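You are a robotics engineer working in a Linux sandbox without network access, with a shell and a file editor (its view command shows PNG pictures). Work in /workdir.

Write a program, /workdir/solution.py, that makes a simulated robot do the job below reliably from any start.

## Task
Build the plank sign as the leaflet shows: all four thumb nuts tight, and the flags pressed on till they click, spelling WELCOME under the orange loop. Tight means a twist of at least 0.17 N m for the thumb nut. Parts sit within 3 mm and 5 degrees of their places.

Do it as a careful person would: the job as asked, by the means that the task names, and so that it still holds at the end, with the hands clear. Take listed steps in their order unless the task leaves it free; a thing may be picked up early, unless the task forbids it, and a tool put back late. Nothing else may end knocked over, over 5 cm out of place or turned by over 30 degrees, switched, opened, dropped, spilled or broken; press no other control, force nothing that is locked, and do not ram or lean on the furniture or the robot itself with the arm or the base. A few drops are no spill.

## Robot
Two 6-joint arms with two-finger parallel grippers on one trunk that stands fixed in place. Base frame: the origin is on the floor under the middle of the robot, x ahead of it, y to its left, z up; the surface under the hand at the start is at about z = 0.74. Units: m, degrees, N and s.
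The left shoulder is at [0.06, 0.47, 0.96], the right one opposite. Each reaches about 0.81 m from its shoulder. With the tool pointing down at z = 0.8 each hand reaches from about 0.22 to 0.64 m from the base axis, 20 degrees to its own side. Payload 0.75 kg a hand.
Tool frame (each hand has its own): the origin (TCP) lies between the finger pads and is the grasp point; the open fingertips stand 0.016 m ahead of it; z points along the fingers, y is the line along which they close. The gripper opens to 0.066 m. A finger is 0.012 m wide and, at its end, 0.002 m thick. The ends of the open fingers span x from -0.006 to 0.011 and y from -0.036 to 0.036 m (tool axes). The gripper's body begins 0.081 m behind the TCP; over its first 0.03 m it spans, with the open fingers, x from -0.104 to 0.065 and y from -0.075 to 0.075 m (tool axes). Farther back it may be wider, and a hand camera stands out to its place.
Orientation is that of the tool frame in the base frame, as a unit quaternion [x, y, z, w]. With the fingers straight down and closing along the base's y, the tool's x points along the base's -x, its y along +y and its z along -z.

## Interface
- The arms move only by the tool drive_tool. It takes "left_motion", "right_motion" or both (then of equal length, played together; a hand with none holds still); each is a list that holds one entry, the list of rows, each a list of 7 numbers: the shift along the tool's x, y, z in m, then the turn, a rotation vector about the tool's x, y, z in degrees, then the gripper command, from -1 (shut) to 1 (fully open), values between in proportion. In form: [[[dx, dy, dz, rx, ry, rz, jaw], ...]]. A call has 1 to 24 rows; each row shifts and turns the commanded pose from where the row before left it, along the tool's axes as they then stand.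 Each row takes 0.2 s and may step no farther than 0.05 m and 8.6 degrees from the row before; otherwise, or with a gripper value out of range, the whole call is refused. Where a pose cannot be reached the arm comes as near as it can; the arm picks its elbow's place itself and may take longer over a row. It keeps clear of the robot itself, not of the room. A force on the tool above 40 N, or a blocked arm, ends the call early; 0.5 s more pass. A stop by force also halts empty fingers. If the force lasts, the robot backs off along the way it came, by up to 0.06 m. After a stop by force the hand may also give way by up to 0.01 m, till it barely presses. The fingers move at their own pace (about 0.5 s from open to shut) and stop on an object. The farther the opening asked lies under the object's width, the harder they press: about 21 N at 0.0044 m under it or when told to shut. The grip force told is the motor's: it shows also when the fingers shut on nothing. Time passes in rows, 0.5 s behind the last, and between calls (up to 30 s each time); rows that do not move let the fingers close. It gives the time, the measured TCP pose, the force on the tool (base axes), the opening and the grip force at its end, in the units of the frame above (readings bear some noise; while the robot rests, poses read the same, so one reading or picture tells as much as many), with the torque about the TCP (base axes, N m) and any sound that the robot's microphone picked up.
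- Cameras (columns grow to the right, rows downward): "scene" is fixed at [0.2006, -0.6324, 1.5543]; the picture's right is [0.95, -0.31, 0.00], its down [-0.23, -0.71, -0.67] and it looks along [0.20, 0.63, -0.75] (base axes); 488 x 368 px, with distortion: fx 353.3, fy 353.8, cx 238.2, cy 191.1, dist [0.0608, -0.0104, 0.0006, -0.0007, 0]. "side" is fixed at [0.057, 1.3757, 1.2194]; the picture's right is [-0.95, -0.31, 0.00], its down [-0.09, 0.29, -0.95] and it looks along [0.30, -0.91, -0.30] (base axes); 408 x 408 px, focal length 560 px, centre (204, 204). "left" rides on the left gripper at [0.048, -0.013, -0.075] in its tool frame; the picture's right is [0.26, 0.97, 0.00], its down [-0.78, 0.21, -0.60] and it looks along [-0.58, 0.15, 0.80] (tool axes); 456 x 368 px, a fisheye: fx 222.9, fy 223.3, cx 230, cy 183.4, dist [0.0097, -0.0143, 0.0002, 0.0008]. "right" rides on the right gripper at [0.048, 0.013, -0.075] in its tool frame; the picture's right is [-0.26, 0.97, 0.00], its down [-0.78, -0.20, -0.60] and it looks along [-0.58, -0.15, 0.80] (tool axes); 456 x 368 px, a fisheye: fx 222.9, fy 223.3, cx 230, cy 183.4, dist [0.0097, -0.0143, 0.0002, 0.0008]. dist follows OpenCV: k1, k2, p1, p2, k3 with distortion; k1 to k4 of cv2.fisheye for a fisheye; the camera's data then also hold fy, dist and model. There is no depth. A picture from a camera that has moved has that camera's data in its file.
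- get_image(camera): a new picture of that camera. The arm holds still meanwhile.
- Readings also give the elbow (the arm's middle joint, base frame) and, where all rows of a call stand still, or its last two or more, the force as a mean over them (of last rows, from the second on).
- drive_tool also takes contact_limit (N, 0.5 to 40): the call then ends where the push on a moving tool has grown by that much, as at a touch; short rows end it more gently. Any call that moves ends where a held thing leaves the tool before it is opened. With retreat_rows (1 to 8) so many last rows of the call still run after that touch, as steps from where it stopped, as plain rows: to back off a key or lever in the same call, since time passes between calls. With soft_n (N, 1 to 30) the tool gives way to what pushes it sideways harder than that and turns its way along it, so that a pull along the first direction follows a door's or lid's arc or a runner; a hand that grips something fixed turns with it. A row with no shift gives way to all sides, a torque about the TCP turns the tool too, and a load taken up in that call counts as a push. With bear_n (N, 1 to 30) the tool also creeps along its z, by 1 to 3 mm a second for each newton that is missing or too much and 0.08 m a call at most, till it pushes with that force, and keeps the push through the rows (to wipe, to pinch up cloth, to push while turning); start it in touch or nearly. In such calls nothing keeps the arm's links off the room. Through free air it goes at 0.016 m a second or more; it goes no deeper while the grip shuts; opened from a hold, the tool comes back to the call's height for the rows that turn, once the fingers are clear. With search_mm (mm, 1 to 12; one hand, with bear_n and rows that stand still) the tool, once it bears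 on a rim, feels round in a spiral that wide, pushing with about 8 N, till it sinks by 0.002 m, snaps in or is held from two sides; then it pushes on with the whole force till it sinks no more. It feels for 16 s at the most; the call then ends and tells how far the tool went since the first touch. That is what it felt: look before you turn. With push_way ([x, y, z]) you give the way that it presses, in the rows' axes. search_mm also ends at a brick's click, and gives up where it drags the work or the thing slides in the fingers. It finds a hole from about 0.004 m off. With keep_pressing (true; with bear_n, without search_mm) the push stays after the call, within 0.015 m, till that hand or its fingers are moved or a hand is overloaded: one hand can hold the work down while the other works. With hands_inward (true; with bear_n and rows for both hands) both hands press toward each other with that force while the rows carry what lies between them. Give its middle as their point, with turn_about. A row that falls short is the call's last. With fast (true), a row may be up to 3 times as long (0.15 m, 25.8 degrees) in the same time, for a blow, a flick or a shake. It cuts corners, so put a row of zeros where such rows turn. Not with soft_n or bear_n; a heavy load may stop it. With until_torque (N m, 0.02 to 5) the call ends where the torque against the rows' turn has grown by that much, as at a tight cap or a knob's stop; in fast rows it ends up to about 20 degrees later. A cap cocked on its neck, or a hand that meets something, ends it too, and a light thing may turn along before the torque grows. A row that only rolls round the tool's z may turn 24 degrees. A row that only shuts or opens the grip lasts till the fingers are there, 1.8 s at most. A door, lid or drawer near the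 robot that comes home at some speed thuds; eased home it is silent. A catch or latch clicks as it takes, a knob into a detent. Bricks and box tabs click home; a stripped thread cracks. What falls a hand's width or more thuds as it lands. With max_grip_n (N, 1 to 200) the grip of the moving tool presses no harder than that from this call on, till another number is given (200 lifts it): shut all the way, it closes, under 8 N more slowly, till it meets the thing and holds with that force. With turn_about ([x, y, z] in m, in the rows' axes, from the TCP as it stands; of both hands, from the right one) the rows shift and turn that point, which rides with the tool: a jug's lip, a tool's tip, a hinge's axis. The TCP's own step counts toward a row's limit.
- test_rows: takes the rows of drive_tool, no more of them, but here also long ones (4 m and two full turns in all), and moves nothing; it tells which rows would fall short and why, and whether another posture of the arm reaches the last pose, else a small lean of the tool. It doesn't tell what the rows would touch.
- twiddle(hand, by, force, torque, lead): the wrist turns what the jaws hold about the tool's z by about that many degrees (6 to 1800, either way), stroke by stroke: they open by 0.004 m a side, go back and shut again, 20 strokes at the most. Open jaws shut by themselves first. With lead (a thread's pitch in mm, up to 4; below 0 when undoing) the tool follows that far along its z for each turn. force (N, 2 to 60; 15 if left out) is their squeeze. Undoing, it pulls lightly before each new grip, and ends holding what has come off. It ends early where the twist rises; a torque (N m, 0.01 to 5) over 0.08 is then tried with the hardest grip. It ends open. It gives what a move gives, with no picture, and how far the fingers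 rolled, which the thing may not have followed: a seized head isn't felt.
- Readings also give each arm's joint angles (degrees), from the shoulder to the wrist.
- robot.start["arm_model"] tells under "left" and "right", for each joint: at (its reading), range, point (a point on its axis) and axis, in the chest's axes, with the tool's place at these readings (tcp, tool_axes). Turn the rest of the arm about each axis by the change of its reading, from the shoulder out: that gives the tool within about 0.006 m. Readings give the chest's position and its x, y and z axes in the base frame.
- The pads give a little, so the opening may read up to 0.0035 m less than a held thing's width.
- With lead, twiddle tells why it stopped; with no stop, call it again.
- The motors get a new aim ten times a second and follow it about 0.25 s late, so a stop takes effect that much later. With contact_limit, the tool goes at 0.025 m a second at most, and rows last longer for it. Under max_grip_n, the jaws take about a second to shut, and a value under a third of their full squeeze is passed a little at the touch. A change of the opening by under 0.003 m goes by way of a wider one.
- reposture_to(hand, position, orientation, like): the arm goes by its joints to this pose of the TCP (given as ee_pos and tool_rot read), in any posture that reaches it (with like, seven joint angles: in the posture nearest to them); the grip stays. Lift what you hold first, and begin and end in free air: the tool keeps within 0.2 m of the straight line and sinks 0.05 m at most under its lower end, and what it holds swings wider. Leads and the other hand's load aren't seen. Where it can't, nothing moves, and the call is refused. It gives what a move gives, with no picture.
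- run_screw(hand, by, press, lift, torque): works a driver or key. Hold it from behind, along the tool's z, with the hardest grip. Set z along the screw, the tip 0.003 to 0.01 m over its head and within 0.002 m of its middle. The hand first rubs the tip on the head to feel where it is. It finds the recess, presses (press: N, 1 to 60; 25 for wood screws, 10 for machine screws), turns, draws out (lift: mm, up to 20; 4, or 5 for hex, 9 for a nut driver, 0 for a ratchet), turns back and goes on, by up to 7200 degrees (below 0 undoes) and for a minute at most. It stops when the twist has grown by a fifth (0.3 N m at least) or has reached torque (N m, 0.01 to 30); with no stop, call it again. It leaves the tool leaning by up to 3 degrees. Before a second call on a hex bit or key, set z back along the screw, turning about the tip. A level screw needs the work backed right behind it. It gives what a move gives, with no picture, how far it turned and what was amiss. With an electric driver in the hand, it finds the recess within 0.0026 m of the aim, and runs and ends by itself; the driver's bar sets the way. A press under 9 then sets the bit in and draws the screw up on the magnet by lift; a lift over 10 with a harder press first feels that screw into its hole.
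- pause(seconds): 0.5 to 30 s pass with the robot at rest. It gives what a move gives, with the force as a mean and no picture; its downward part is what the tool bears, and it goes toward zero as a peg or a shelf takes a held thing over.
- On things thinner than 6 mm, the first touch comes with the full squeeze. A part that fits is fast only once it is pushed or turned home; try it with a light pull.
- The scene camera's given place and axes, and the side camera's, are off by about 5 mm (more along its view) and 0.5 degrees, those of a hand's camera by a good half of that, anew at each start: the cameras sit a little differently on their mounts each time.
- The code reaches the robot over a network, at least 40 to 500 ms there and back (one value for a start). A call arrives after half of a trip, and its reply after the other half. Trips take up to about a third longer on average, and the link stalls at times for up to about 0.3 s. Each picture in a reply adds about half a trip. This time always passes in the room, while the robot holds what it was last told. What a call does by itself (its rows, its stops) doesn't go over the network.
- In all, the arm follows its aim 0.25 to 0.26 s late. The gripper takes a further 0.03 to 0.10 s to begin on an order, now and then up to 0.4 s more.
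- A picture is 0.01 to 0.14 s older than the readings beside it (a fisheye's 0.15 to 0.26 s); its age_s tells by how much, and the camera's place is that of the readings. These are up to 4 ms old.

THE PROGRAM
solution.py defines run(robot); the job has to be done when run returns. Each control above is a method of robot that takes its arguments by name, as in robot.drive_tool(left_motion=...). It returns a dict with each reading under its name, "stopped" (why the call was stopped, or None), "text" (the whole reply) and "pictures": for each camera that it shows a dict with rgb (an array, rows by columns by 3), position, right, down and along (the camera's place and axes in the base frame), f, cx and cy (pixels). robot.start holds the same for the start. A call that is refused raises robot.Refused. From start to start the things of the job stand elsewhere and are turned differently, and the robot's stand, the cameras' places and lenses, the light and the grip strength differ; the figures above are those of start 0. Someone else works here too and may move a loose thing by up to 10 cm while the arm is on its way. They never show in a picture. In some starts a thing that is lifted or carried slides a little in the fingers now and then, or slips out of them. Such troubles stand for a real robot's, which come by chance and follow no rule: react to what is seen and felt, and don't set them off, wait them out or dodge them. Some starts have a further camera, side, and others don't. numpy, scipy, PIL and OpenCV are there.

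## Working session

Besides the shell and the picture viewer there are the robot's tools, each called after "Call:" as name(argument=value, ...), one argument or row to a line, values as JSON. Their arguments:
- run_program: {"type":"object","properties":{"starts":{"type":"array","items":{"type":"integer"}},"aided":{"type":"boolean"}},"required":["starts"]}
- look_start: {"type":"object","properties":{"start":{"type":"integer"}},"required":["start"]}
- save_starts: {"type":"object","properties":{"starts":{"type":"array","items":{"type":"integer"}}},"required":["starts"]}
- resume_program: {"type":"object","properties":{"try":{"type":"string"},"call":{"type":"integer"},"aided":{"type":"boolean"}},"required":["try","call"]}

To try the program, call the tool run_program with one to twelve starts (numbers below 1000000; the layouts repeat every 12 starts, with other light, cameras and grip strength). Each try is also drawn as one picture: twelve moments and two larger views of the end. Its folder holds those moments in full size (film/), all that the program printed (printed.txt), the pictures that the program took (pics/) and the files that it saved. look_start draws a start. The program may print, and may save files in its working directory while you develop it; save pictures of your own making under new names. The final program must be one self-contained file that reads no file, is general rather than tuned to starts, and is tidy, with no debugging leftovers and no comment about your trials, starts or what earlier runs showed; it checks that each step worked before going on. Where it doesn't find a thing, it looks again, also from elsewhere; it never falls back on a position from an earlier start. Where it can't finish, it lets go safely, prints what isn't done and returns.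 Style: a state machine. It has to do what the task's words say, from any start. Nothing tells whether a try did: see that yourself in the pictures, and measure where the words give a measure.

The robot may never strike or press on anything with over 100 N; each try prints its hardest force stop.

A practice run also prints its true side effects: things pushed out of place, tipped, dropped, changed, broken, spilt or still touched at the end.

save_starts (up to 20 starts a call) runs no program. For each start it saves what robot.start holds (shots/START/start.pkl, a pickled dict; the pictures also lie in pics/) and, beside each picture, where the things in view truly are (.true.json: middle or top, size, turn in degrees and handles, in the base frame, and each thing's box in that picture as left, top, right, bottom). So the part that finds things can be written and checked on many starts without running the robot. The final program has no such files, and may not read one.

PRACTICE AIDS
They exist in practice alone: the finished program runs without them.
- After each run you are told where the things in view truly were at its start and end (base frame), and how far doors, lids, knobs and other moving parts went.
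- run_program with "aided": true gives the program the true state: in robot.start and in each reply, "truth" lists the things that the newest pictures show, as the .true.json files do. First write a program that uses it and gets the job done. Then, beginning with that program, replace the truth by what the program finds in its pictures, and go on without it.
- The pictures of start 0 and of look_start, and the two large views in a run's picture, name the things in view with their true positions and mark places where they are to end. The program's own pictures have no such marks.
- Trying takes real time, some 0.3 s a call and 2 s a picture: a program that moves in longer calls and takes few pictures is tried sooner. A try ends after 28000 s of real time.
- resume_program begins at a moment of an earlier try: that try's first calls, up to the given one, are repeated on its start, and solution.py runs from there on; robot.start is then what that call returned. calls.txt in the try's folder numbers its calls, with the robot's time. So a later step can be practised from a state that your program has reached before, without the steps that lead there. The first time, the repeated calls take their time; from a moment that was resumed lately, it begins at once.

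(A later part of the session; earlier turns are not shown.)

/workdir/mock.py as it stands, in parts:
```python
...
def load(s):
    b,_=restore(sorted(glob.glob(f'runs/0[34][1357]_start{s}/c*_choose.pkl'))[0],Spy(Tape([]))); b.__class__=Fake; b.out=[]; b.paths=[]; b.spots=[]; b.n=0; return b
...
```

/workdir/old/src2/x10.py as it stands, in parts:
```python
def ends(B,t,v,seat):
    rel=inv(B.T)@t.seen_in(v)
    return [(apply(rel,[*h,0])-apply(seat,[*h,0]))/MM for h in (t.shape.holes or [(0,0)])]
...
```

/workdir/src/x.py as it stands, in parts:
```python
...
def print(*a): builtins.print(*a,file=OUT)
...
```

Call:
run_program(
  starts=[95,96,97,98,99,100,101,102,103,104],
)

```text
start 95: the program ran to its end; ended at 3097 s after 1734 calls; force stops 0; side effects: none; picture: runs/049_start95/film.png
truly, at the start (base frame, m): sign backing board middle [0.489, 0.045, 0.758], turned 1.0 degrees; purple plank middle [0.449, 0.268, 0.76], turned 9.0 degrees; black plank middle [0.447, 0.337, 0.764], turned 9.0 degrees; green plank middle [0.459, 0.201, 0.76], turned 9.0 degrees; end strap middle [0.355, 0.385, 0.758], turned -81.0 degrees; end strap middle [0.513, 0.409, 0.758], turned -81.0 degrees; thumb nut middle [0.267, -0.393, 0.746], turned 24.0 degrees; thumb nut middle [0.257, -0.228, 0.746], turned 110.0 degrees; thumb nut middle [0.57, -0.211, 0.75], turned 57.0 degrees; thumb nut middle [0.612, -0.157, 0.746], turned 137.0 degrees; orange letter flag middle [0.545, -0.469, 0.746], turned 45.0 degrees; cream letter flag middle [0.529, -0.317, 0.75], turned 56.0 degrees; purple letter flag middle [0.509, -0.125, 0.746], turned 24.0 degrees; green letter flag middle [0.338, -0.087, 0.746], turned -31.0 degrees; yellow letter flag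 middle [0.334, -0.451, 0.746], turned 66.0 degrees; pink letter flag middle [0.374, -0.324, 0.75], turned -176.0 degrees
truly, at the end (base frame, m): sign backing board middle [0.335, -0.038, 0.758], turned 89.0 degrees; purple plank middle [0.314, -0.038, 0.758], turned 89.0 degrees; black plank middle [0.355, -0.031, 0.762], turned 89.0 degrees; green plank middle [0.397, -0.039, 0.758], turned 89.0 degrees; end strap middle [0.359, 0.105, 0.764], turned -92.0 degrees; end strap middle [0.352, -0.181, 0.764], turned 88.0 degrees; thumb nut middle [0.4, 0.103, 0.773], turned -16.0 degrees; thumb nut middle [0.393, -0.183, 0.773], turned -101.0 degrees; thumb nut middle [0.309, -0.181, 0.773], turned -129.0 degrees; thumb nut middle [0.317, 0.105, 0.773], turned -125.0 degrees; orange letter flag middle [0.355, -0.147, 0.768], turned 89.0 degrees; cream letter flag middle [0.361, 0.069, 0.768], turned 89.0 degrees; purple letter flag middle [0.357, -0.075, 0.768], turned 88.0 degrees; green letter flag middle [0.358, -0.039, 0.768], turned 89.0 degrees; yellow letter flag middle [0.359, -0.003, 0.768], turned 88.0 degrees; pink letter flag middle [0.36, 0.033, 0.768], turned 89.0 degrees
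done: purple plank
present: stopped in row 11 (left hand): the held thing left the tool; the commanded pose is now the measured one
done: black plank
done: green plank
done: strap
done: strap
thread: the nut does not go on
done: nut
done: nut
done: nut
done: nut
done: W
done: E
done: L
done: C
done: O
done: M
done: E
the sign is built

start 96: the program ran to its end; ended at 3102 s after 1542 calls; force stops 0; side effects: none; picture: runs/049_start96/film.png
truly, at the start (base frame, m): sign backing board middle [0.471, 0.174, 0.758], turned -89.0 degrees; purple plank middle [0.447, 0.467, 0.76], turned 0.0 degrees; black plank middle [0.455, 0.535, 0.764], turned 0.0 degrees; green plank middle [0.447, 0.399, 0.76], turned 0.0 degrees; end strap middle [0.372, 0.597, 0.758], turned -90.0 degrees; end strap middle [0.532, 0.597, 0.758], turned -90.0 degrees; thumb nut middle [0.384, -0.134, 0.75], turned -50.0 degrees; thumb nut middle [0.418, -0.025, 0.746], turned -91.0 degrees; thumb nut middle [0.402, -0.219, 0.75], turned -142.0 degrees; thumb nut middle [0.318, -0.167, 0.75], turned -176.0 degrees; orange letter flag middle [0.339, 0.089, 0.746], turned 107.0 degrees; cream letter flag middle [0.626, 0.09, 0.746], turned -93.0 degrees; purple letter flag middle [0.423, -0.368, 0.746], turned -102.0 degrees; green letter flag middle [0.537, -0.315, 0.746], turned 79.0 degrees; yellow letter flag middle [0.288, -0.353, 0.746], turned -90.0 degrees; pink letter flag middle [0.487, -0.101, 0.75], turned 134.0 degrees
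truly, at the end (base frame, m): sign backing board middle [0.347, 0.152, 0.758], turned -89.0 degrees; purple plank middle [0.368, 0.151, 0.758], turned 91.0 degrees; black plank middle [0.327, 0.143, 0.762], turned -89.0 degrees; green plank middle [0.285, 0.151, 0.758], turned 91.0 degrees; end strap middle [0.328, 0.008, 0.764], turned -89.0 degrees; end strap middle [0.325, 0.294, 0.764], turned -89.0 degrees; thumb nut middle [0.282, 0.294, 0.773], turned -7.0 degrees; thumb nut middle [0.366, 0.295, 0.773], turned -62.0 degrees; thumb nut middle [0.287, 0.008, 0.773], turned 50.0 degrees; thumb nut middle [0.371, 0.009, 0.773], turned 119.0 degrees; orange letter flag middle [0.322, 0.259, 0.768], turned -91.0 degrees; cream letter flag middle [0.325, 0.043, 0.768], turned -89.0 degrees; purple letter flag middle [0.323, 0.187, 0.768], turned -90.0 degrees; green letter flag middle [0.323, 0.151, 0.768], turned -89.0 degrees; yellow letter flag middle [0.324, 0.115, 0.768], turned -89.0 degrees; pink letter flag middle [0.324, 0.079, 0.768], turned -89.0 degrees
done: purple plank
done: black plank
done: green plank
done: strap
done: strap
done: nut
done: nut
done: nut
done: nut
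done: W
done: E
done: L
done: C
done: O
done: M
done: E
the sign is built

start 97: the program ran to its end; ended at 2932 s after 1448 calls; force stops 0; side effects: none; picture: runs/049_start97/film.png
truly, at the start (base frame, m): sign backing board middle [0.481, 0.013, 0.758], turned -89.0 degrees; purple plank middle [0.454, 0.286, 0.76], turned 0.0 degrees; black plank middle [0.463, 0.354, 0.764], turned 0.0 degrees; green plank middle [0.454, 0.218, 0.76], turned 0.0 degrees; end strap middle [0.38, 0.417, 0.758], turned -90.0 degrees; end strap middle [0.54, 0.416, 0.758], turned -90.0 degrees; thumb nut middle [0.645, -0.102, 0.746], turned -152.0 degrees; thumb nut middle [0.296, 0.044, 0.746], turned 8.0 degrees; thumb nut middle [0.349, -0.314, 0.75], turned -152.0 degrees; thumb nut middle [0.413, -0.313, 0.75], turned -58.0 degrees; orange letter flag middle [0.555, -0.402, 0.75], turned -13.0 degrees; cream letter flag middle [0.486, -0.41, 0.75], turned -64.0 degrees; purple letter flag middle [0.503, -0.326, 0.75], turned -139.0 degrees; green letter flag middle [0.327, -0.238, 0.75], turned 144.0 degrees; yellow letter flag middle [0.613, -0.159, 0.746], turned -121.0 degrees; pink letter flag middle [0.309, -0.048, 0.746], turned 111.0 degrees
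truly, at the end (base frame, m): sign backing board middle [0.349, 0.004, 0.758], turned -89.0 degrees; purple plank middle [0.371, 0.004, 0.758], turned 91.0 degrees; black plank middle [0.329, -0.005, 0.762], turned -89.0 degrees; green plank middle [0.288, 0.004, 0.758], turned 91.0 degrees; end strap middle [0.331, -0.139, 0.764], turned -89.0 degrees; end strap middle [0.326, 0.146, 0.764], turned -89.0 degrees; thumb nut middle [0.374, -0.138, 0.773], turned 117.0 degrees; thumb nut middle [0.368, 0.148, 0.773], turned 81.0 degrees; thumb nut middle [0.284, 0.146, 0.773], turned -99.0 degrees; thumb nut middle [0.29, -0.14, 0.773], turned 130.0 degrees; orange letter flag middle [0.324, 0.111, 0.768], turned -89.0 degrees; cream letter flag middle [0.325, 0.075, 0.768], turned -88.0 degrees; purple letter flag middle [0.325, 0.039, 0.768], turned -88.0 degrees; green letter flag middle [0.326, 0.003, 0.768], turned -89.0 degrees; yellow letter flag middle [0.327, -0.033, 0.768], turned -89.0 degrees; pink letter flag middle [0.327, -0.069, 0.768], turned -89.0 degrees
done: purple plank
done: black plank
done: green plank
done: strap
done: strap
fetch: the nut is not where it was
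done: nut
done: nut
done: nut
done: nut
done: W
done: E
done: L
done: C
done: O
done: M
done: E
the sign is built

start 98: the program ran to its end; ended at 3081 s after 1585 calls; force stops 0; side effects: none; picture: runs/049_start98/film.png
truly, at the start (base frame, m): sign backing board middle [0.454, 0.047, 0.758], turned -8.0 degrees; purple plank middle [0.464, 0.273, 0.76], turned -1.0 degrees; black plank middle [0.461, 0.528, 0.748], turned 168.0 degrees; green plank middle [0.463, 0.205, 0.76], turned -1.0 degrees; end strap middle [0.392, 0.405, 0.758], turned -91.0 degrees; end strap middle [0.552, 0.401, 0.758], turned -91.0 degrees; thumb nut middle [0.609, -0.158, 0.746], turned -37.0 degrees; thumb nut middle [0.406, -0.362, 0.75], turned 155.0 degrees; thumb nut middle [0.258, -0.055, 0.746], turned 18.0 degrees; thumb nut middle [0.317, -0.239, 0.75], turned 63.0 degrees; orange letter flag middle [0.331, -0.358, 0.75], turned -138.0 degrees; cream letter flag middle [0.464, -0.226, 0.75], turned -48.0 degrees; purple letter flag middle [0.519, -0.31, 0.75], turned -128.0 degrees; green letter flag middle [0.549, -0.388, 0.75], turned 50.0 degrees; yellow letter flag middle [0.28, -0.134, 0.746], turned -169.0 degrees; pink letter flag middle [0.396, -0.463, 0.746], turned -93.0 degrees
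truly, at the end (base frame, m): sign backing board middle [0.294, -0.017, 0.758], turned 87.0 degrees; purple plank middle [0.274, -0.017, 0.758], turned 87.0 degrees; black plank middle [0.315, -0.01, 0.762], turned 87.0 degrees; green plank middle [0.356, -0.019, 0.758], turned 87.0 degrees; end strap middle [0.322, 0.124, 0.764], turned -93.0 degrees; end strap middle [0.308, -0.16, 0.764], turned 87.0 degrees; thumb nut middle [0.28, 0.127, 0.773], turned 27.0 degrees; thumb nut middle [0.266, -0.159, 0.773], turned -15.0 degrees; thumb nut middle [0.35, -0.163, 0.773], turned -146.0 degrees; thumb nut middle [0.364, 0.123, 0.773], turned 161.0 degrees; orange letter flag middle [0.312, -0.126, 0.768], turned 87.0 degrees; cream letter flag middle [0.323, 0.089, 0.768], turned 87.0 degrees; purple letter flag middle [0.316, -0.054, 0.768], turned 87.0 degrees; green letter flag middle [0.318, -0.018, 0.768], turned 87.0 degrees; yellow letter flag middle [0.319, 0.017, 0.768], turned 87.0 degrees; pink letter flag middle [0.321, 0.053, 0.768], turned 86.0 degrees
done: purple plank
done: black plank
done: green plank
done: strap
done: strap
done: nut
done: nut
done: nut
fetch: the nut is not where it was
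done: nut
done: W
done: E
done: L
done: C
done: O
done: M
done: E
the sign is built

start 99: the program ran to its end; ended at 3061 s after 1587 calls; force stops 0; side effects: none; picture: runs/049_start99/film.png
truly, at the start (base frame, m): sign backing board middle [0.495, 0.099, 0.758], turned -93.0 degrees; purple plank middle [0.438, 0.389, 0.76], turned -3.0 degrees; black plank middle [0.455, 0.589, 0.748], turned 0.0 degrees; green plank middle [0.435, 0.321, 0.76], turned -3.0 degrees; end strap middle [0.368, 0.522, 0.758], turned -93.0 degrees; end strap middle [0.528, 0.515, 0.758], turned -93.0 degrees; thumb nut middle [0.539, -0.344, 0.746], turned 10.0 degrees; thumb nut middle [0.37, -0.033, 0.746], turned -125.0 degrees; thumb nut middle [0.493, -0.25, 0.75], turned -90.0 degrees; thumb nut middle [0.355, 0.124, 0.746], turned -136.0 degrees; orange letter flag middle [0.264, -0.167, 0.746], turned 161.0 degrees; cream letter flag middle [0.312, -0.428, 0.746], turned -24.0 degrees; purple letter flag middle [0.635, -0.262, 0.746], turned 85.0 degrees; green letter flag middle [0.416, -0.402, 0.746], turned -129.0 degrees; yellow letter flag middle [0.377, -0.299, 0.75], turned 30.0 degrees; pink letter flag middle [0.339, 0.039, 0.746], turned 122.0 degrees
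truly, at the end (base frame, m): sign backing board middle [0.377, 0.099, 0.758], turned -91.0 degrees; purple plank middle [0.399, 0.098, 0.758], turned 89.0 degrees; black plank middle [0.356, 0.091, 0.762], turned -91.0 degrees; green plank middle [0.316, 0.101, 0.758], turned 89.0 degrees; end strap middle [0.354, -0.044, 0.764], turned 89.0 degrees; end strap middle [0.359, 0.243, 0.764], turned -91.0 degrees; thumb nut middle [0.396, -0.044, 0.773], turned -155.0 degrees; thumb nut middle [0.401, 0.242, 0.773], turned -59.0 degrees; thumb nut middle [0.317, 0.243, 0.773], turned -30.0 degrees; thumb nut middle [0.313, -0.043, 0.773], turned 60.0 degrees; orange letter flag middle [0.355, 0.208, 0.768], turned -92.0 degrees; cream letter flag middle [0.354, 0.172, 0.768], turned -91.0 degrees; purple letter flag middle [0.354, 0.136, 0.768], turned -92.0 degrees; green letter flag middle [0.353, 0.1, 0.768], turned -91.0 degrees; yellow letter flag middle [0.353, 0.064, 0.768], turned -90.0 degrees; pink letter flag middle [0.352, 0.028, 0.768], turned -91.0 degrees
done: purple plank
done: black plank
done: green plank
done: strap
done: strap
done: nut
fetch: the nut is not where it was
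done: nut
done: nut
done: nut
done: W
done: E
done: L
done: C
done: O
done: M
done: E
the sign is built

start 100: the program ran to its end; ended at 3382 s after 1593 calls; force stops 0; side effects: none; picture: runs/049_start100/film.png
truly, at the start (base frame, m): sign backing board middle [0.545, 0.061, 0.758], turned -101.0 degrees; purple plank middle [0.497, 0.353, 0.76], turned 2.0 degrees; black plank middle [0.499, 0.566, 0.751], turned -166.0 degrees; green plank middle [0.499, 0.285, 0.76], turned 2.0 degrees; end strap middle [0.419, 0.481, 0.758], turned -88.0 degrees; end strap middle [0.579, 0.485, 0.758], turned -88.0 degrees; thumb nut middle [0.352, -0.419, 0.746], turned 176.0 degrees; thumb nut middle [0.635, -0.209, 0.75], turned -5.0 degrees; thumb nut middle [0.326, -0.361, 0.746], turned 51.0 degrees; thumb nut middle [0.368, -0.003, 0.746], turned 154.0 degrees; orange letter flag middle [0.58, -0.26, 0.75], turned -98.0 degrees; cream letter flag middle [0.467, -0.233, 0.75], turned -151.0 degrees; purple letter flag middle [0.617, -0.329, 0.75], turned 151.0 degrees; green letter flag middle [0.324, -0.093, 0.746], turned 130.0 degrees; yellow letter flag middle [0.378, -0.251, 0.75], turned 126.0 degrees; pink letter flag middle [0.49, -0.338, 0.75], turned -52.0 degrees
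truly, at the end (base frame, m): sign backing board middle [0.379, 0.042, 0.758], turned -92.0 degrees; purple plank middle [0.4, 0.04, 0.758], turned 87.0 degrees; black plank middle [0.358, 0.033, 0.762], turned -92.0 degrees; green plank middle [0.317, 0.045, 0.758], turned 88.0 degrees; end strap middle [0.353, -0.101, 0.764], turned 88.0 degrees; end strap middle [0.364, 0.186, 0.764], turned -93.0 degrees; thumb nut middle [0.322, 0.187, 0.773], turned -45.0 degrees; thumb nut middle [0.394, -0.102, 0.773], turned -153.0 degrees; thumb nut middle [0.31, -0.099, 0.773], turned -114.0 degrees; thumb nut middle [0.406, 0.184, 0.773], turned -149.0 degrees; orange letter flag middle [0.36, 0.15, 0.768], turned -94.0 degrees; cream letter flag middle [0.358, 0.114, 0.768], turned -93.0 degrees; purple letter flag middle [0.357, 0.078, 0.768], turned -93.0 degrees; green letter flag middle [0.355, 0.042, 0.768], turned -92.0 degrees; yellow letter flag middle [0.354, 0.006, 0.768], turned -92.0 degrees; pink letter flag middle [0.352, -0.03, 0.768], turned -92.0 degrees
fetch: the C is not where it was
done: purple plank
done: black plank
done: green plank
done: strap
done: strap
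done: nut
done: nut
done: nut
done: nut
done: W
done: E
done: L
done: C
done: O
done: M
done: E
the sign is built

start 101: the program ran to its end; ended at 2746 s after 1470 calls; force stops 0; side effects: none; picture: runs/049_start101/film.png
truly, at the start (base frame, m): sign backing board middle [0.481, 0.051, 0.758], turned 43.0 degrees; purple plank middle [0.473, 0.361, 0.76], turned 5.0 degrees; black plank middle [0.475, 0.43, 0.764], turned 5.0 degrees; green plank middle [0.479, 0.293, 0.76], turned 5.0 degrees; end strap middle [0.386, 0.483, 0.758], turned -85.0 degrees; end strap middle [0.545, 0.499, 0.758], turned -85.0 degrees; thumb nut middle [0.375, -0.347, 0.75], turned -66.0 degrees; thumb nut middle [0.556, -0.319, 0.75], turned -139.0 degrees; thumb nut middle [0.317, -0.22, 0.75], turned -58.0 degrees; thumb nut middle [0.397, -0.184, 0.75], turned 9.0 degrees; orange letter flag middle [0.446, -0.464, 0.746], turned -48.0 degrees; cream letter flag middle [0.45, -0.341, 0.75], turned -168.0 degrees; purple letter flag middle [0.468, -0.185, 0.75], turned 10.0 degrees; green letter flag middle [0.264, -0.157, 0.746], turned -154.0 degrees; yellow letter flag middle [0.483, -0.277, 0.75], turned -93.0 degrees; pink letter flag middle [0.304, -0.395, 0.746], turned -104.0 degrees
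truly, at the end (base frame, m): sign backing board middle [0.35, 0.039, 0.758], turned 88.0 degrees; purple plank middle [0.329, 0.039, 0.758], turned 88.0 degrees; black plank middle [0.371, 0.046, 0.762], turned 88.0 degrees; green plank middle [0.412, 0.037, 0.758], turned 88.0 degrees; end strap middle [0.376, 0.181, 0.764], turned -93.0 degrees; end strap middle [0.365, -0.105, 0.764], turned 88.0 degrees; thumb nut middle [0.334, 0.182, 0.773], turned -6.0 degrees; thumb nut middle [0.323, -0.103, 0.773], turned 111.0 degrees; thumb nut middle [0.418, 0.179, 0.773], turned 70.0 degrees; thumb nut middle [0.407, -0.107, 0.773], turned -116.0 degrees; orange letter flag middle [0.369, -0.07, 0.768], turned 88.0 degrees; cream letter flag middle [0.37, -0.034, 0.768], turned 88.0 degrees; purple letter flag middle [0.372, 0.002, 0.768], turned 88.0 degrees; green letter flag middle [0.373, 0.038, 0.768], turned 88.0 degrees; yellow letter flag middle [0.375, 0.073, 0.768], turned 88.0 degrees; pink letter flag middle [0.376, 0.109, 0.768], turned 88.0 degrees
done: purple plank
done: black plank
done: green plank
done: strap
done: strap
done: nut
done: nut
done: nut
done: nut
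done: W
done: E
done: L
done: C
done: O
done: M
done: E
the sign is built

start 102: the program ran to its end; ended at 3682 s after 1596 calls; force stops 0; side effects: none; picture: runs/049_start102/film.png
truly, at the start (base frame, m): sign backing board middle [0.498, 0.11, 0.758], turned -91.0 degrees; purple plank middle [0.449, 0.406, 0.76], turned -5.0 degrees; black plank middle [0.463, 0.474, 0.764], turned -5.0 degrees; green plank middle [0.443, 0.339, 0.76], turned -5.0 degrees; end strap middle [0.384, 0.542, 0.758], turned -95.0 degrees; end strap middle [0.544, 0.529, 0.758], turned -95.0 degrees; thumb nut middle [0.386, -0.062, 0.746], turned 180.0 degrees; thumb nut middle [0.267, -0.364, 0.746], turned -16.0 degrees; thumb nut middle [0.348, 0.097, 0.746], turned 151.0 degrees; thumb nut middle [0.308, -0.053, 0.746], turned -70.0 degrees; orange letter flag middle [0.456, -0.26, 0.75], turned -63.0 degrees; cream letter flag middle [0.353, -0.153, 0.75], turned -86.0 degrees; purple letter flag middle [0.5, -0.188, 0.75], turned 145.0 degrees; green letter flag middle [0.387, -0.247, 0.75], turned 26.0 degrees; yellow letter flag middle [0.638, -0.089, 0.746], turned -44.0 degrees; pink letter flag middle [0.425, -0.397, 0.746], turned -29.0 degrees
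truly, at the end (base frame, m): sign backing board middle [0.388, 0.105, 0.758], turned -91.0 degrees; purple plank middle [0.41, 0.104, 0.758], turned 89.0 degrees; black plank middle [0.368, 0.097, 0.762], turned -91.0 degrees; green plank middle [0.326, 0.106, 0.758], turned 89.0 degrees; end strap middle [0.366, -0.038, 0.764], turned 90.0 degrees; end strap middle [0.369, 0.247, 0.764], turned -91.0 degrees; thumb nut middle [0.324, -0.038, 0.773], turned 23.0 degrees; thumb nut middle [0.408, -0.039, 0.773], turned -135.0 degrees; thumb nut middle [0.41, 0.247, 0.773], turned -162.0 degrees; thumb nut middle [0.326, 0.248, 0.773], turned 52.0 degrees; orange letter flag middle [0.366, 0.214, 0.768], turned -92.0 degrees; cream letter flag middle [0.366, 0.178, 0.768], turned -90.0 degrees; purple letter flag middle [0.365, 0.142, 0.768], turned -91.0 degrees; green letter flag middle [0.365, 0.106, 0.768], turned -90.0 degrees; yellow letter flag middle [0.365, 0.07, 0.768], turned -90.0 degrees; pink letter flag middle [0.364, 0.034, 0.768], turned -91.0 degrees
done: purple plank
done: black plank
done: green plank
done: strap
done: strap
done: nut
done: nut
done: nut
done: nut
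done: W
done: E
done: L
done: C
done: O
done: M
done: E
the sign is built

start 103: the program ran to its end; ended at 3832 s after 2059 calls; force stops 0; side effects: none; picture: runs/049_start103/film.png
truly, at the start (base frame, m): sign backing board middle [0.495, 0.194, 0.758], turned -179.0 degrees; purple plank middle [0.43, 0.409, 0.76], turned 2.0 degrees; black plank middle [0.436, 0.478, 0.764], turned 2.0 degrees; green plank middle [0.432, 0.341, 0.76], turned 2.0 degrees; end strap middle [0.351, 0.537, 0.758], turned -88.0 degrees; end strap middle [0.511, 0.542, 0.758], turned -88.0 degrees; thumb nut middle [0.634, -0.086, 0.746], turned 24.0 degrees; thumb nut middle [0.382, -0.057, 0.746], turned -37.0 degrees; thumb nut middle [0.603, -0.038, 0.746], turned 153.0 degrees; thumb nut middle [0.412, -0.348, 0.746], turned 179.0 degrees; orange letter flag middle [0.483, 0.063, 0.746], turned 158.0 degrees; cream letter flag middle [0.285, -0.009, 0.746], turned 164.0 degrees; purple letter flag middle [0.457, -0.035, 0.746], turned -74.0 degrees; green letter flag middle [0.364, 0.064, 0.746], turned 172.0 degrees; yellow letter flag middle [0.27, -0.351, 0.746], turned -24.0 degrees; pink letter flag middle [0.378, -0.418, 0.746], turned -129.0 degrees
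truly, at the end (base frame, m): sign backing board middle [0.374, 0.094, 0.758], turned -95.0 degrees; purple plank middle [0.395, 0.091, 0.758], turned 85.0 degrees; black plank middle [0.352, 0.087, 0.762], turned -95.0 degrees; green plank middle [0.312, 0.1, 0.758], turned -95.0 degrees; end strap middle [0.34, -0.047, 0.764], turned 85.0 degrees; end strap middle [0.366, 0.237, 0.764], turned -95.0 degrees; thumb nut middle [0.383, -0.051, 0.773], turned 175.0 degrees; thumb nut middle [0.407, 0.234, 0.773], turned -49.0 degrees; thumb nut middle [0.299, -0.043, 0.773], turned -12.0 degrees; thumb nut middle [0.324, 0.242, 0.773], turned -87.0 degrees; orange letter flag middle [0.359, 0.203, 0.768], turned -96.0 degrees; cream letter flag middle [0.356, 0.167, 0.768], turned -95.0 degrees; purple letter flag middle [0.353, 0.131, 0.768], turned -95.0 degrees; green letter flag middle [0.35, 0.096, 0.768], turned -95.0 degrees; yellow letter flag middle [0.347, 0.06, 0.768], turned -95.0 degrees; pink letter flag middle [0.344, 0.024, 0.768], turned -95.0 degrees
thread: stopped in row 24 (left hand): the held thing left the tool; the commanded pose is now the measured one
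done: purple plank
done: black plank
present: stopped in row 16 (left hand): the held thing left the tool; the commanded pose is now the measured one
present: the green plank does not sit in the hand as it should
done: green plank
done: strap
done: strap
done: nut
relay: stopped in row 9 (right hand): the held thing left the tool; the commanded pose is now the measured one
fetch: the nut is not where it was
done: nut
fetch: the nut is not where it was
done: nut
done: nut
done: W
done: E
done: L
done: C
done: O
done: M
done: E
the sign is built

start 104: the program ran to its end; ended at 3165 s after 1775 calls; force stops 0; side effects: none; picture: runs/049_start104/film.png
truly, at the start (base frame, m): sign backing board middle [0.484, 0.006, 0.758], turned -170.0 degrees; purple plank middle [0.429, 0.3, 0.76], turned -1.0 degrees; black plank middle [0.439, 0.368, 0.764], turned -1.0 degrees; green plank middle [0.427, 0.232, 0.76], turned -1.0 degrees; end strap middle [0.356, 0.432, 0.758], turned -91.0 degrees; end strap middle [0.516, 0.428, 0.758], turned -91.0 degrees; thumb nut middle [0.508, -0.256, 0.75], turned 45.0 degrees; thumb nut middle [0.544, -0.393, 0.75], turned 179.0 degrees; thumb nut middle [0.324, -0.232, 0.75], turned 150.0 degrees; thumb nut middle [0.477, -0.159, 0.746], turned 128.0 degrees; orange letter flag middle [0.356, -0.51, 0.746], turned -76.0 degrees; cream letter flag middle [0.441, -0.444, 0.746], turned 134.0 degrees; purple letter flag middle [0.699, -0.272, 0.746], turned -173.0 degrees; green letter flag middle [0.286, -0.469, 0.746], turned -146.0 degrees; yellow letter flag middle [0.279, -0.13, 0.746], turned -159.0 degrees; pink letter flag middle [0.383, -0.262, 0.75], turned 142.0 degrees
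truly, at the end (base frame, m): sign backing board middle [0.335, 0.007, 0.758], turned -90.0 degrees; purple plank middle [0.356, 0.007, 0.758], turned 90.0 degrees; black plank middle [0.315, 0.0, 0.762], turned -90.0 degrees; green plank middle [0.274, 0.008, 0.758], turned 90.0 degrees; end strap middle [0.314, -0.135, 0.764], turned 90.0 degrees; end strap middle [0.315, 0.15, 0.764], turned -90.0 degrees; thumb nut middle [0.358, 0.15, 0.773], turned 112.0 degrees; thumb nut middle [0.356, -0.136, 0.773], turned 155.0 degrees; thumb nut middle [0.272, -0.135, 0.773], turned 28.0 degrees; thumb nut middle [0.274, 0.151, 0.773], turned -118.0 degrees; orange letter flag middle [0.312, 0.116, 0.768], turned -91.0 degrees; cream letter flag middle [0.311, -0.1, 0.768], turned -91.0 degrees; purple letter flag middle [0.312, 0.044, 0.768], turned -90.0 degrees; green letter flag middle [0.312, 0.008, 0.768], turned -91.0 degrees; yellow letter flag middle [0.311, -0.028, 0.768], turned -90.0 degrees; pink letter flag middle [0.311, -0.064, 0.768], turned -91.0 degrees
done: purple plank
done: black plank
done: green plank
done: strap
done: strap
done: nut
done: nut
done: nut
thread: the nut does not go on
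done: nut
present: stopped in row 15 (left hand): the held thing left the tool; the commanded pose is now the measured one
done: W
done: E
done: L
done: C
done: O
done: M
done: E
the sign is built
```

```bash
cd /workdir; cmp solution.py old/solution_049.py && echo same; ls runs/049_start104 runs/049_start104/film; python3 - <<'E'
from PIL import Image
print(Image.open('runs/049_start104/film.png').size)
E
```

```text
same
runs/049_start104:
calls.txt
film
film.png
pics
printed.txt
solution.py

runs/049_start104/film:
00_0s.png
01_52s.png
02_148s.png
03_300s.png
04_475s.png
05_729s.png
06_1007s.png
07_1244s.png
08_1532s.png
09_2116s.png
10_2606s.png
11_3165s.png
(1280, 1000)
```

View /workdir/runs/049_start104/film.png

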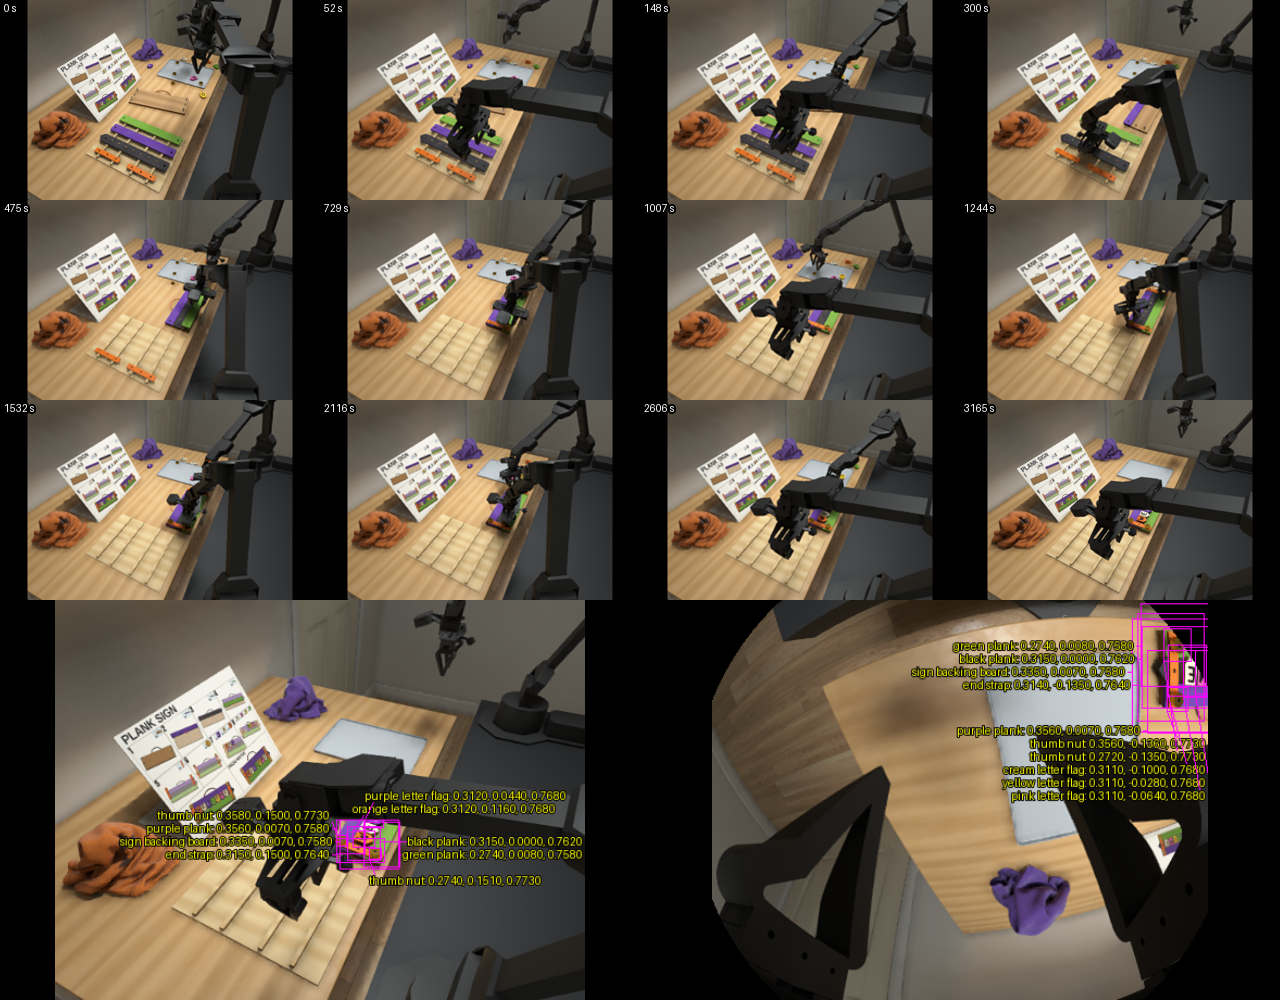

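```bash
cd /workdir; python3 - <<'E'
import glob,cv2,numpy as np
rows=[]
for s in range(95,105):
    p=sorted(glob.glob(f'runs/049_start{s}/pics/*.png'),key=lambda p:int(p.split('/')[-1].split('_')[0]))[-2:]
    ims=[cv2.imread(x)[20:300,30:430] for x in p]; im=np.hstack(ims); cv2.putText(im,str(s),(5,25),0,.9,(255,255,255),2); rows.append(im)
cv2.imwrite('/tmp/end.png',np.vstack([np.hstack(rows[i:i+2]) for i in range(0,10,2)]))
E
cat > /tmp/ends.txt <<'E'
95 .335,-.038,89 .314,-.038,89 .355,-.031,89 .397,-.039,89 .359,.105,-92 .352,-.181,88 .355,-.147,89 .361,.069,89 .357,-.075,88 .358,-.039,89 .359,-.003,88 .36,.033,89
96 .347,.152,-89 .368,.151,91 .327,.143,-89 .285,.151,91 .328,.008,-89 .325,.294,-89 .322,.259,-91 .325,.043,-89 .323,.187,-90 .323,.151,-89 .324,.115,-89 .324,.079,-89
97 .349,.004,-89 .371,.004,91 .329,-.005,-89 .288,.004,91 .331,-.139,-89 .326,.146,-89 .324,.111,-89 .325,.075,-88 .325,.039,-88 .326,.003,-89 .327,-.033,-89 .327,-.069,-89
98 .294,-.017,87 .274,-.017,87 .315,-.01,87 .356,-.019,87 .322,.124,-93 .308,-.16,87 .312,-.126,87 .323,.089,87 .316,-.054,87 .318,-.018,87 .319,.017,87 .321,.053,86
99 .377,.099,-91 .399,.098,89 .356,.091,-91 .316,.101,89 .354,-.044,89 .359,.243,-91 .355,.208,-92 .354,.172,-91 .354,.136,-92 .353,.1,-91 .353,.064,-90 .352,.028,-91
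100 .379,.042,-92 .4,.04,87 .358,.033,-92 .317,.045,88 .353,-.101,88 .364,.186,-93 .36,.15,-94 .358,.114,-93 .357,.078,-93 .355,.042,-92 .354,.006,-92 .352,-.03,-92
101 .35,.039,88 .329,.039,88 .371,.046,88 .412,.037,88 .376,.181,-93 .365,-.105,88 .369,-.07,88 .37,-.034,88 .372,.002,88 .373,.038,88 .375,.073,88 .376,.109,88
102 .388,.105,-91 .41,.104,89 .368,.097,-91 .326,.106,89 .366,-.038,90 .369,.247,-91 .366,.214,-92 .366,.178,-90 .365,.142,-91 .365,.106,-90 .365,.07,-90 .364,.034,-91
103 .374,.094,-95 .395,.091,85 .352,.087,-95 .312,.1,-95 .34,-.047,85 .366,.237,-95 .359,.203,-96 .356,.167,-95 .353,.131,-95 .35,.096,-95 .347,.06,-95 .344,.024,-95
104 .335,.007,-90 .356,.007,90 .315,0,-90 .274,.008,90 .314,-.135,90 .315,.15,-90 .312,.116,-91 .311,-.1,-91 .312,.044,-90 .312,.008,-91 .311,-.028,-90 .311,-.064,-91
E
python3 - <<'E'
import numpy as np
for l in open('/tmp/ends.txt'):
    s,*r=l.split(); P=np.array([[float(x) for x in t.split(',')] for t in r]); a=np.radians(P[0,2]); R=np.array([[np.cos(a),-np.sin(a)],[np.sin(a),np.cos(a)]])
    L=(P[1:,:2]-P[0,:2])@R*1000+[0,20.5]
    want=np.array([[0,42],[8.5,0],[0,-42],[143*np.sign(L[3,0]),0],[143*np.sign(L[4,0]),0],[-108,-3],[-72 if L[6,0]<0 else 108,-3],[-36,-3],[0,-3],[36,-3],[72,-3]])
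    d=np.linalg.norm(L-want,axis=1); yaw=(P[1:,2]-P[0,2]+90)%180-90
    print(s,'max mm',d.max().round(1),'max deg',np.abs(yaw).max())
E
```

```text
95 max mm 1.7 max deg 1.0
96 max mm 1.5 max deg 2.0
97 max mm 1.8 max deg 1.0
98 max mm 1.9 max deg 1.0
99 max mm 1.7 max deg 1.0
100 max mm 1.3 max deg 2.0
101 max mm 1.2 max deg 1.0
102 max mm 1.7 max deg 1.0
103 max mm 1.2 max deg 1.0
104 max mm 1.8 max deg 1.0
```

View /tmp/end.png

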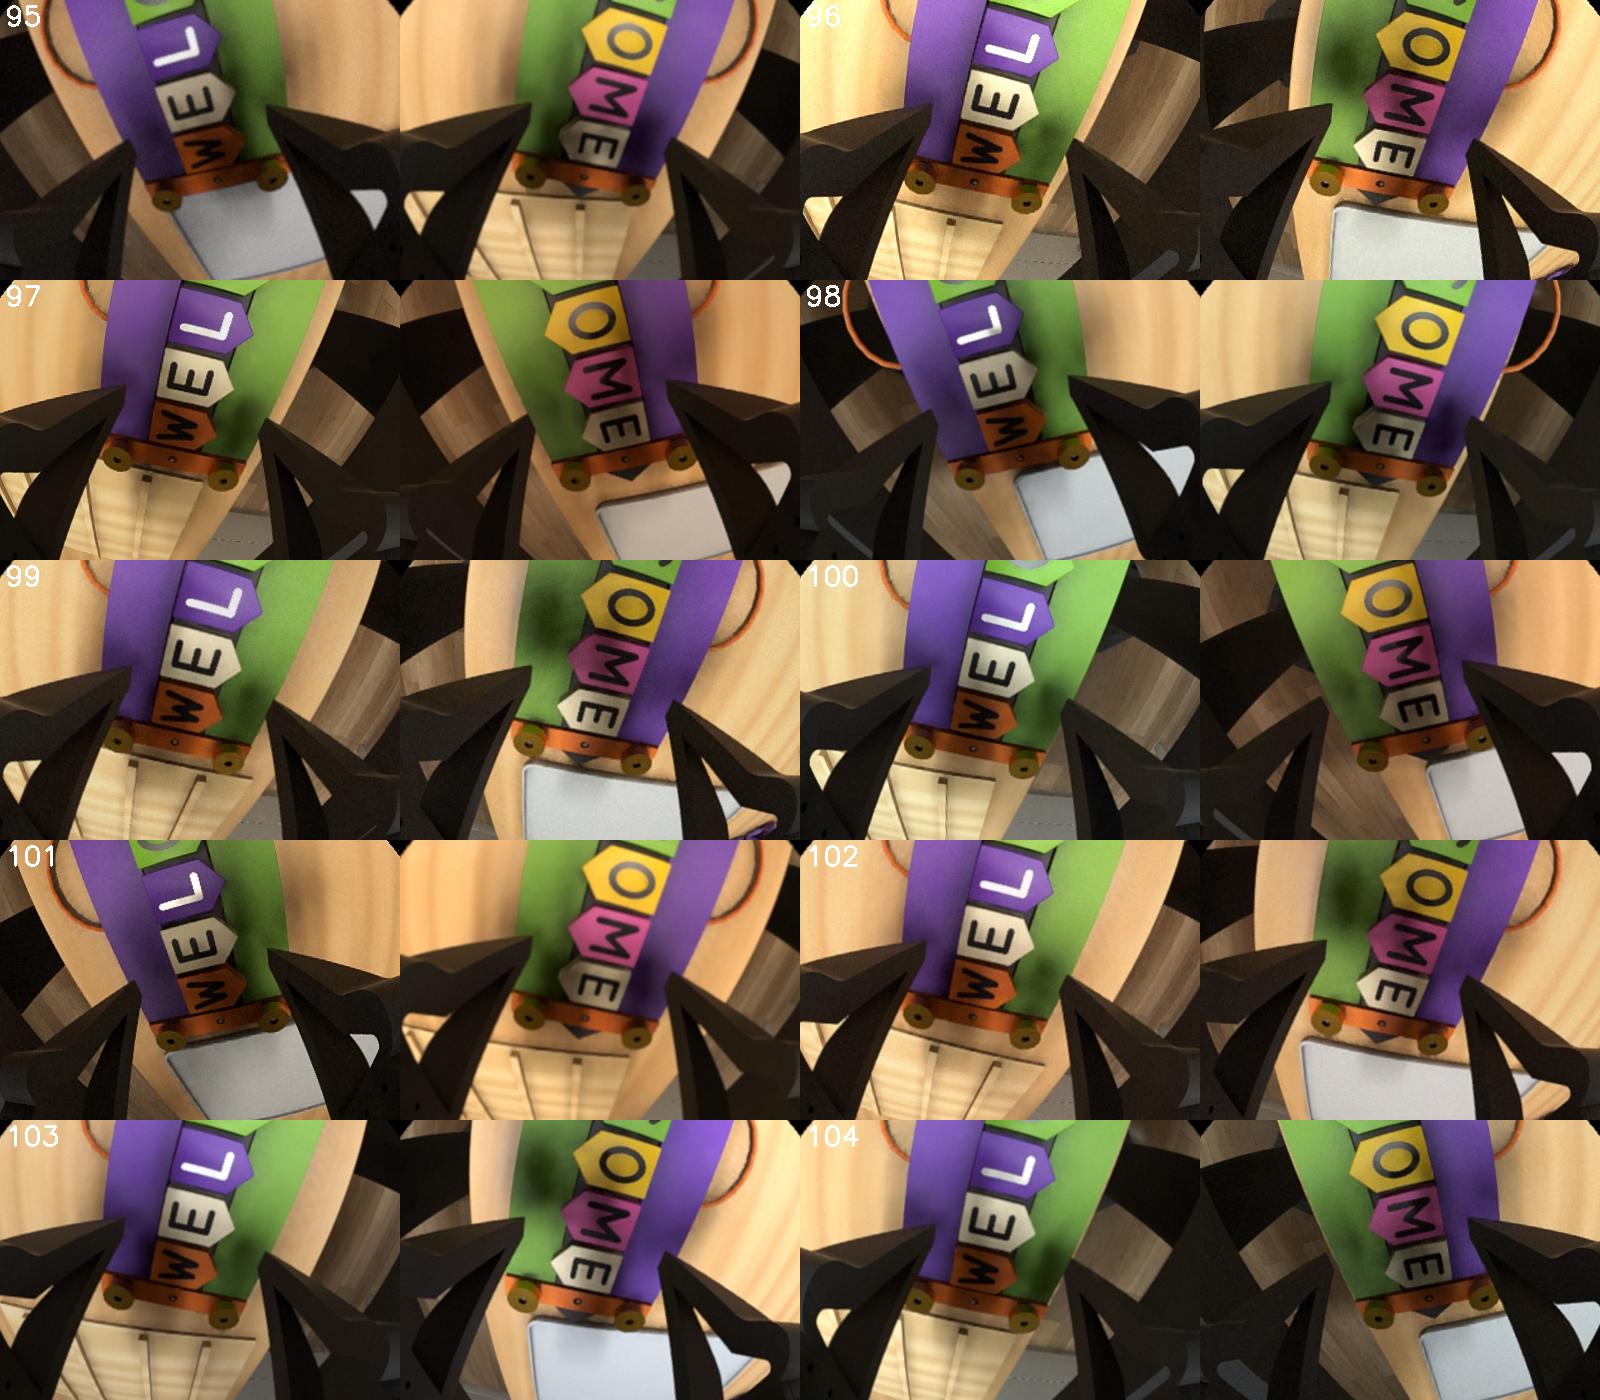

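```bash
cd /workdir; cat > w49.py <<'E'
import glob,re,sys,cv2,numpy as np
def pics(run): return sorted([p for p in glob.glob(f'runs/{run}/pics/*.png') if not p.split('/')[-1].startswith('000')],key=lambda p:int(p.split('/')[-1].split('_')[0]))
def surveys(P):
    s=''.join('L' if p.endswith('left.png') else 'R' for p in P); out=[]
    import json
    z=[json.load(open(p[:-3]+'json'))['position'][2]>.96 for p in P]
    return [m.start() for m in re.finditer('1{17,}',''.join('01'[a] for a in z))]
if __name__=='__main__':
    run=sys.argv[1]; P=pics(run); S=surveys(P); print(S,len(P))
    if len(sys.argv)>2:
        k=S[int(sys.argv[2])]; n=int(sys.argv[3]); ims=[]
        for p in P[k-n:k]:
            im=cv2.imread(p)[50:250,120:340]; im=cv2.resize((255*(im/255)**.7).astype(np.uint8),None,fx=1.2,fy=1.2); cv2.putText(im,p.split('/')[-1][:-4],(5,18),0,.5,(255,255,255),1); ims.append(im)
        while len(ims)%6: ims.append(ims[0]*0)
        cv2.imwrite(sys.argv[4],np.vstack([np.hstack(ims[i:i+6]) for i in range(0,len(ims),6)]))
E
python3 w49.py 049_start95 2 30 /tmp/a.png; python3 w49.py 049_start104 1 30 /tmp/b.png
```

```text
[0, 58, 151] 307
[0, 182, 218] 315
```

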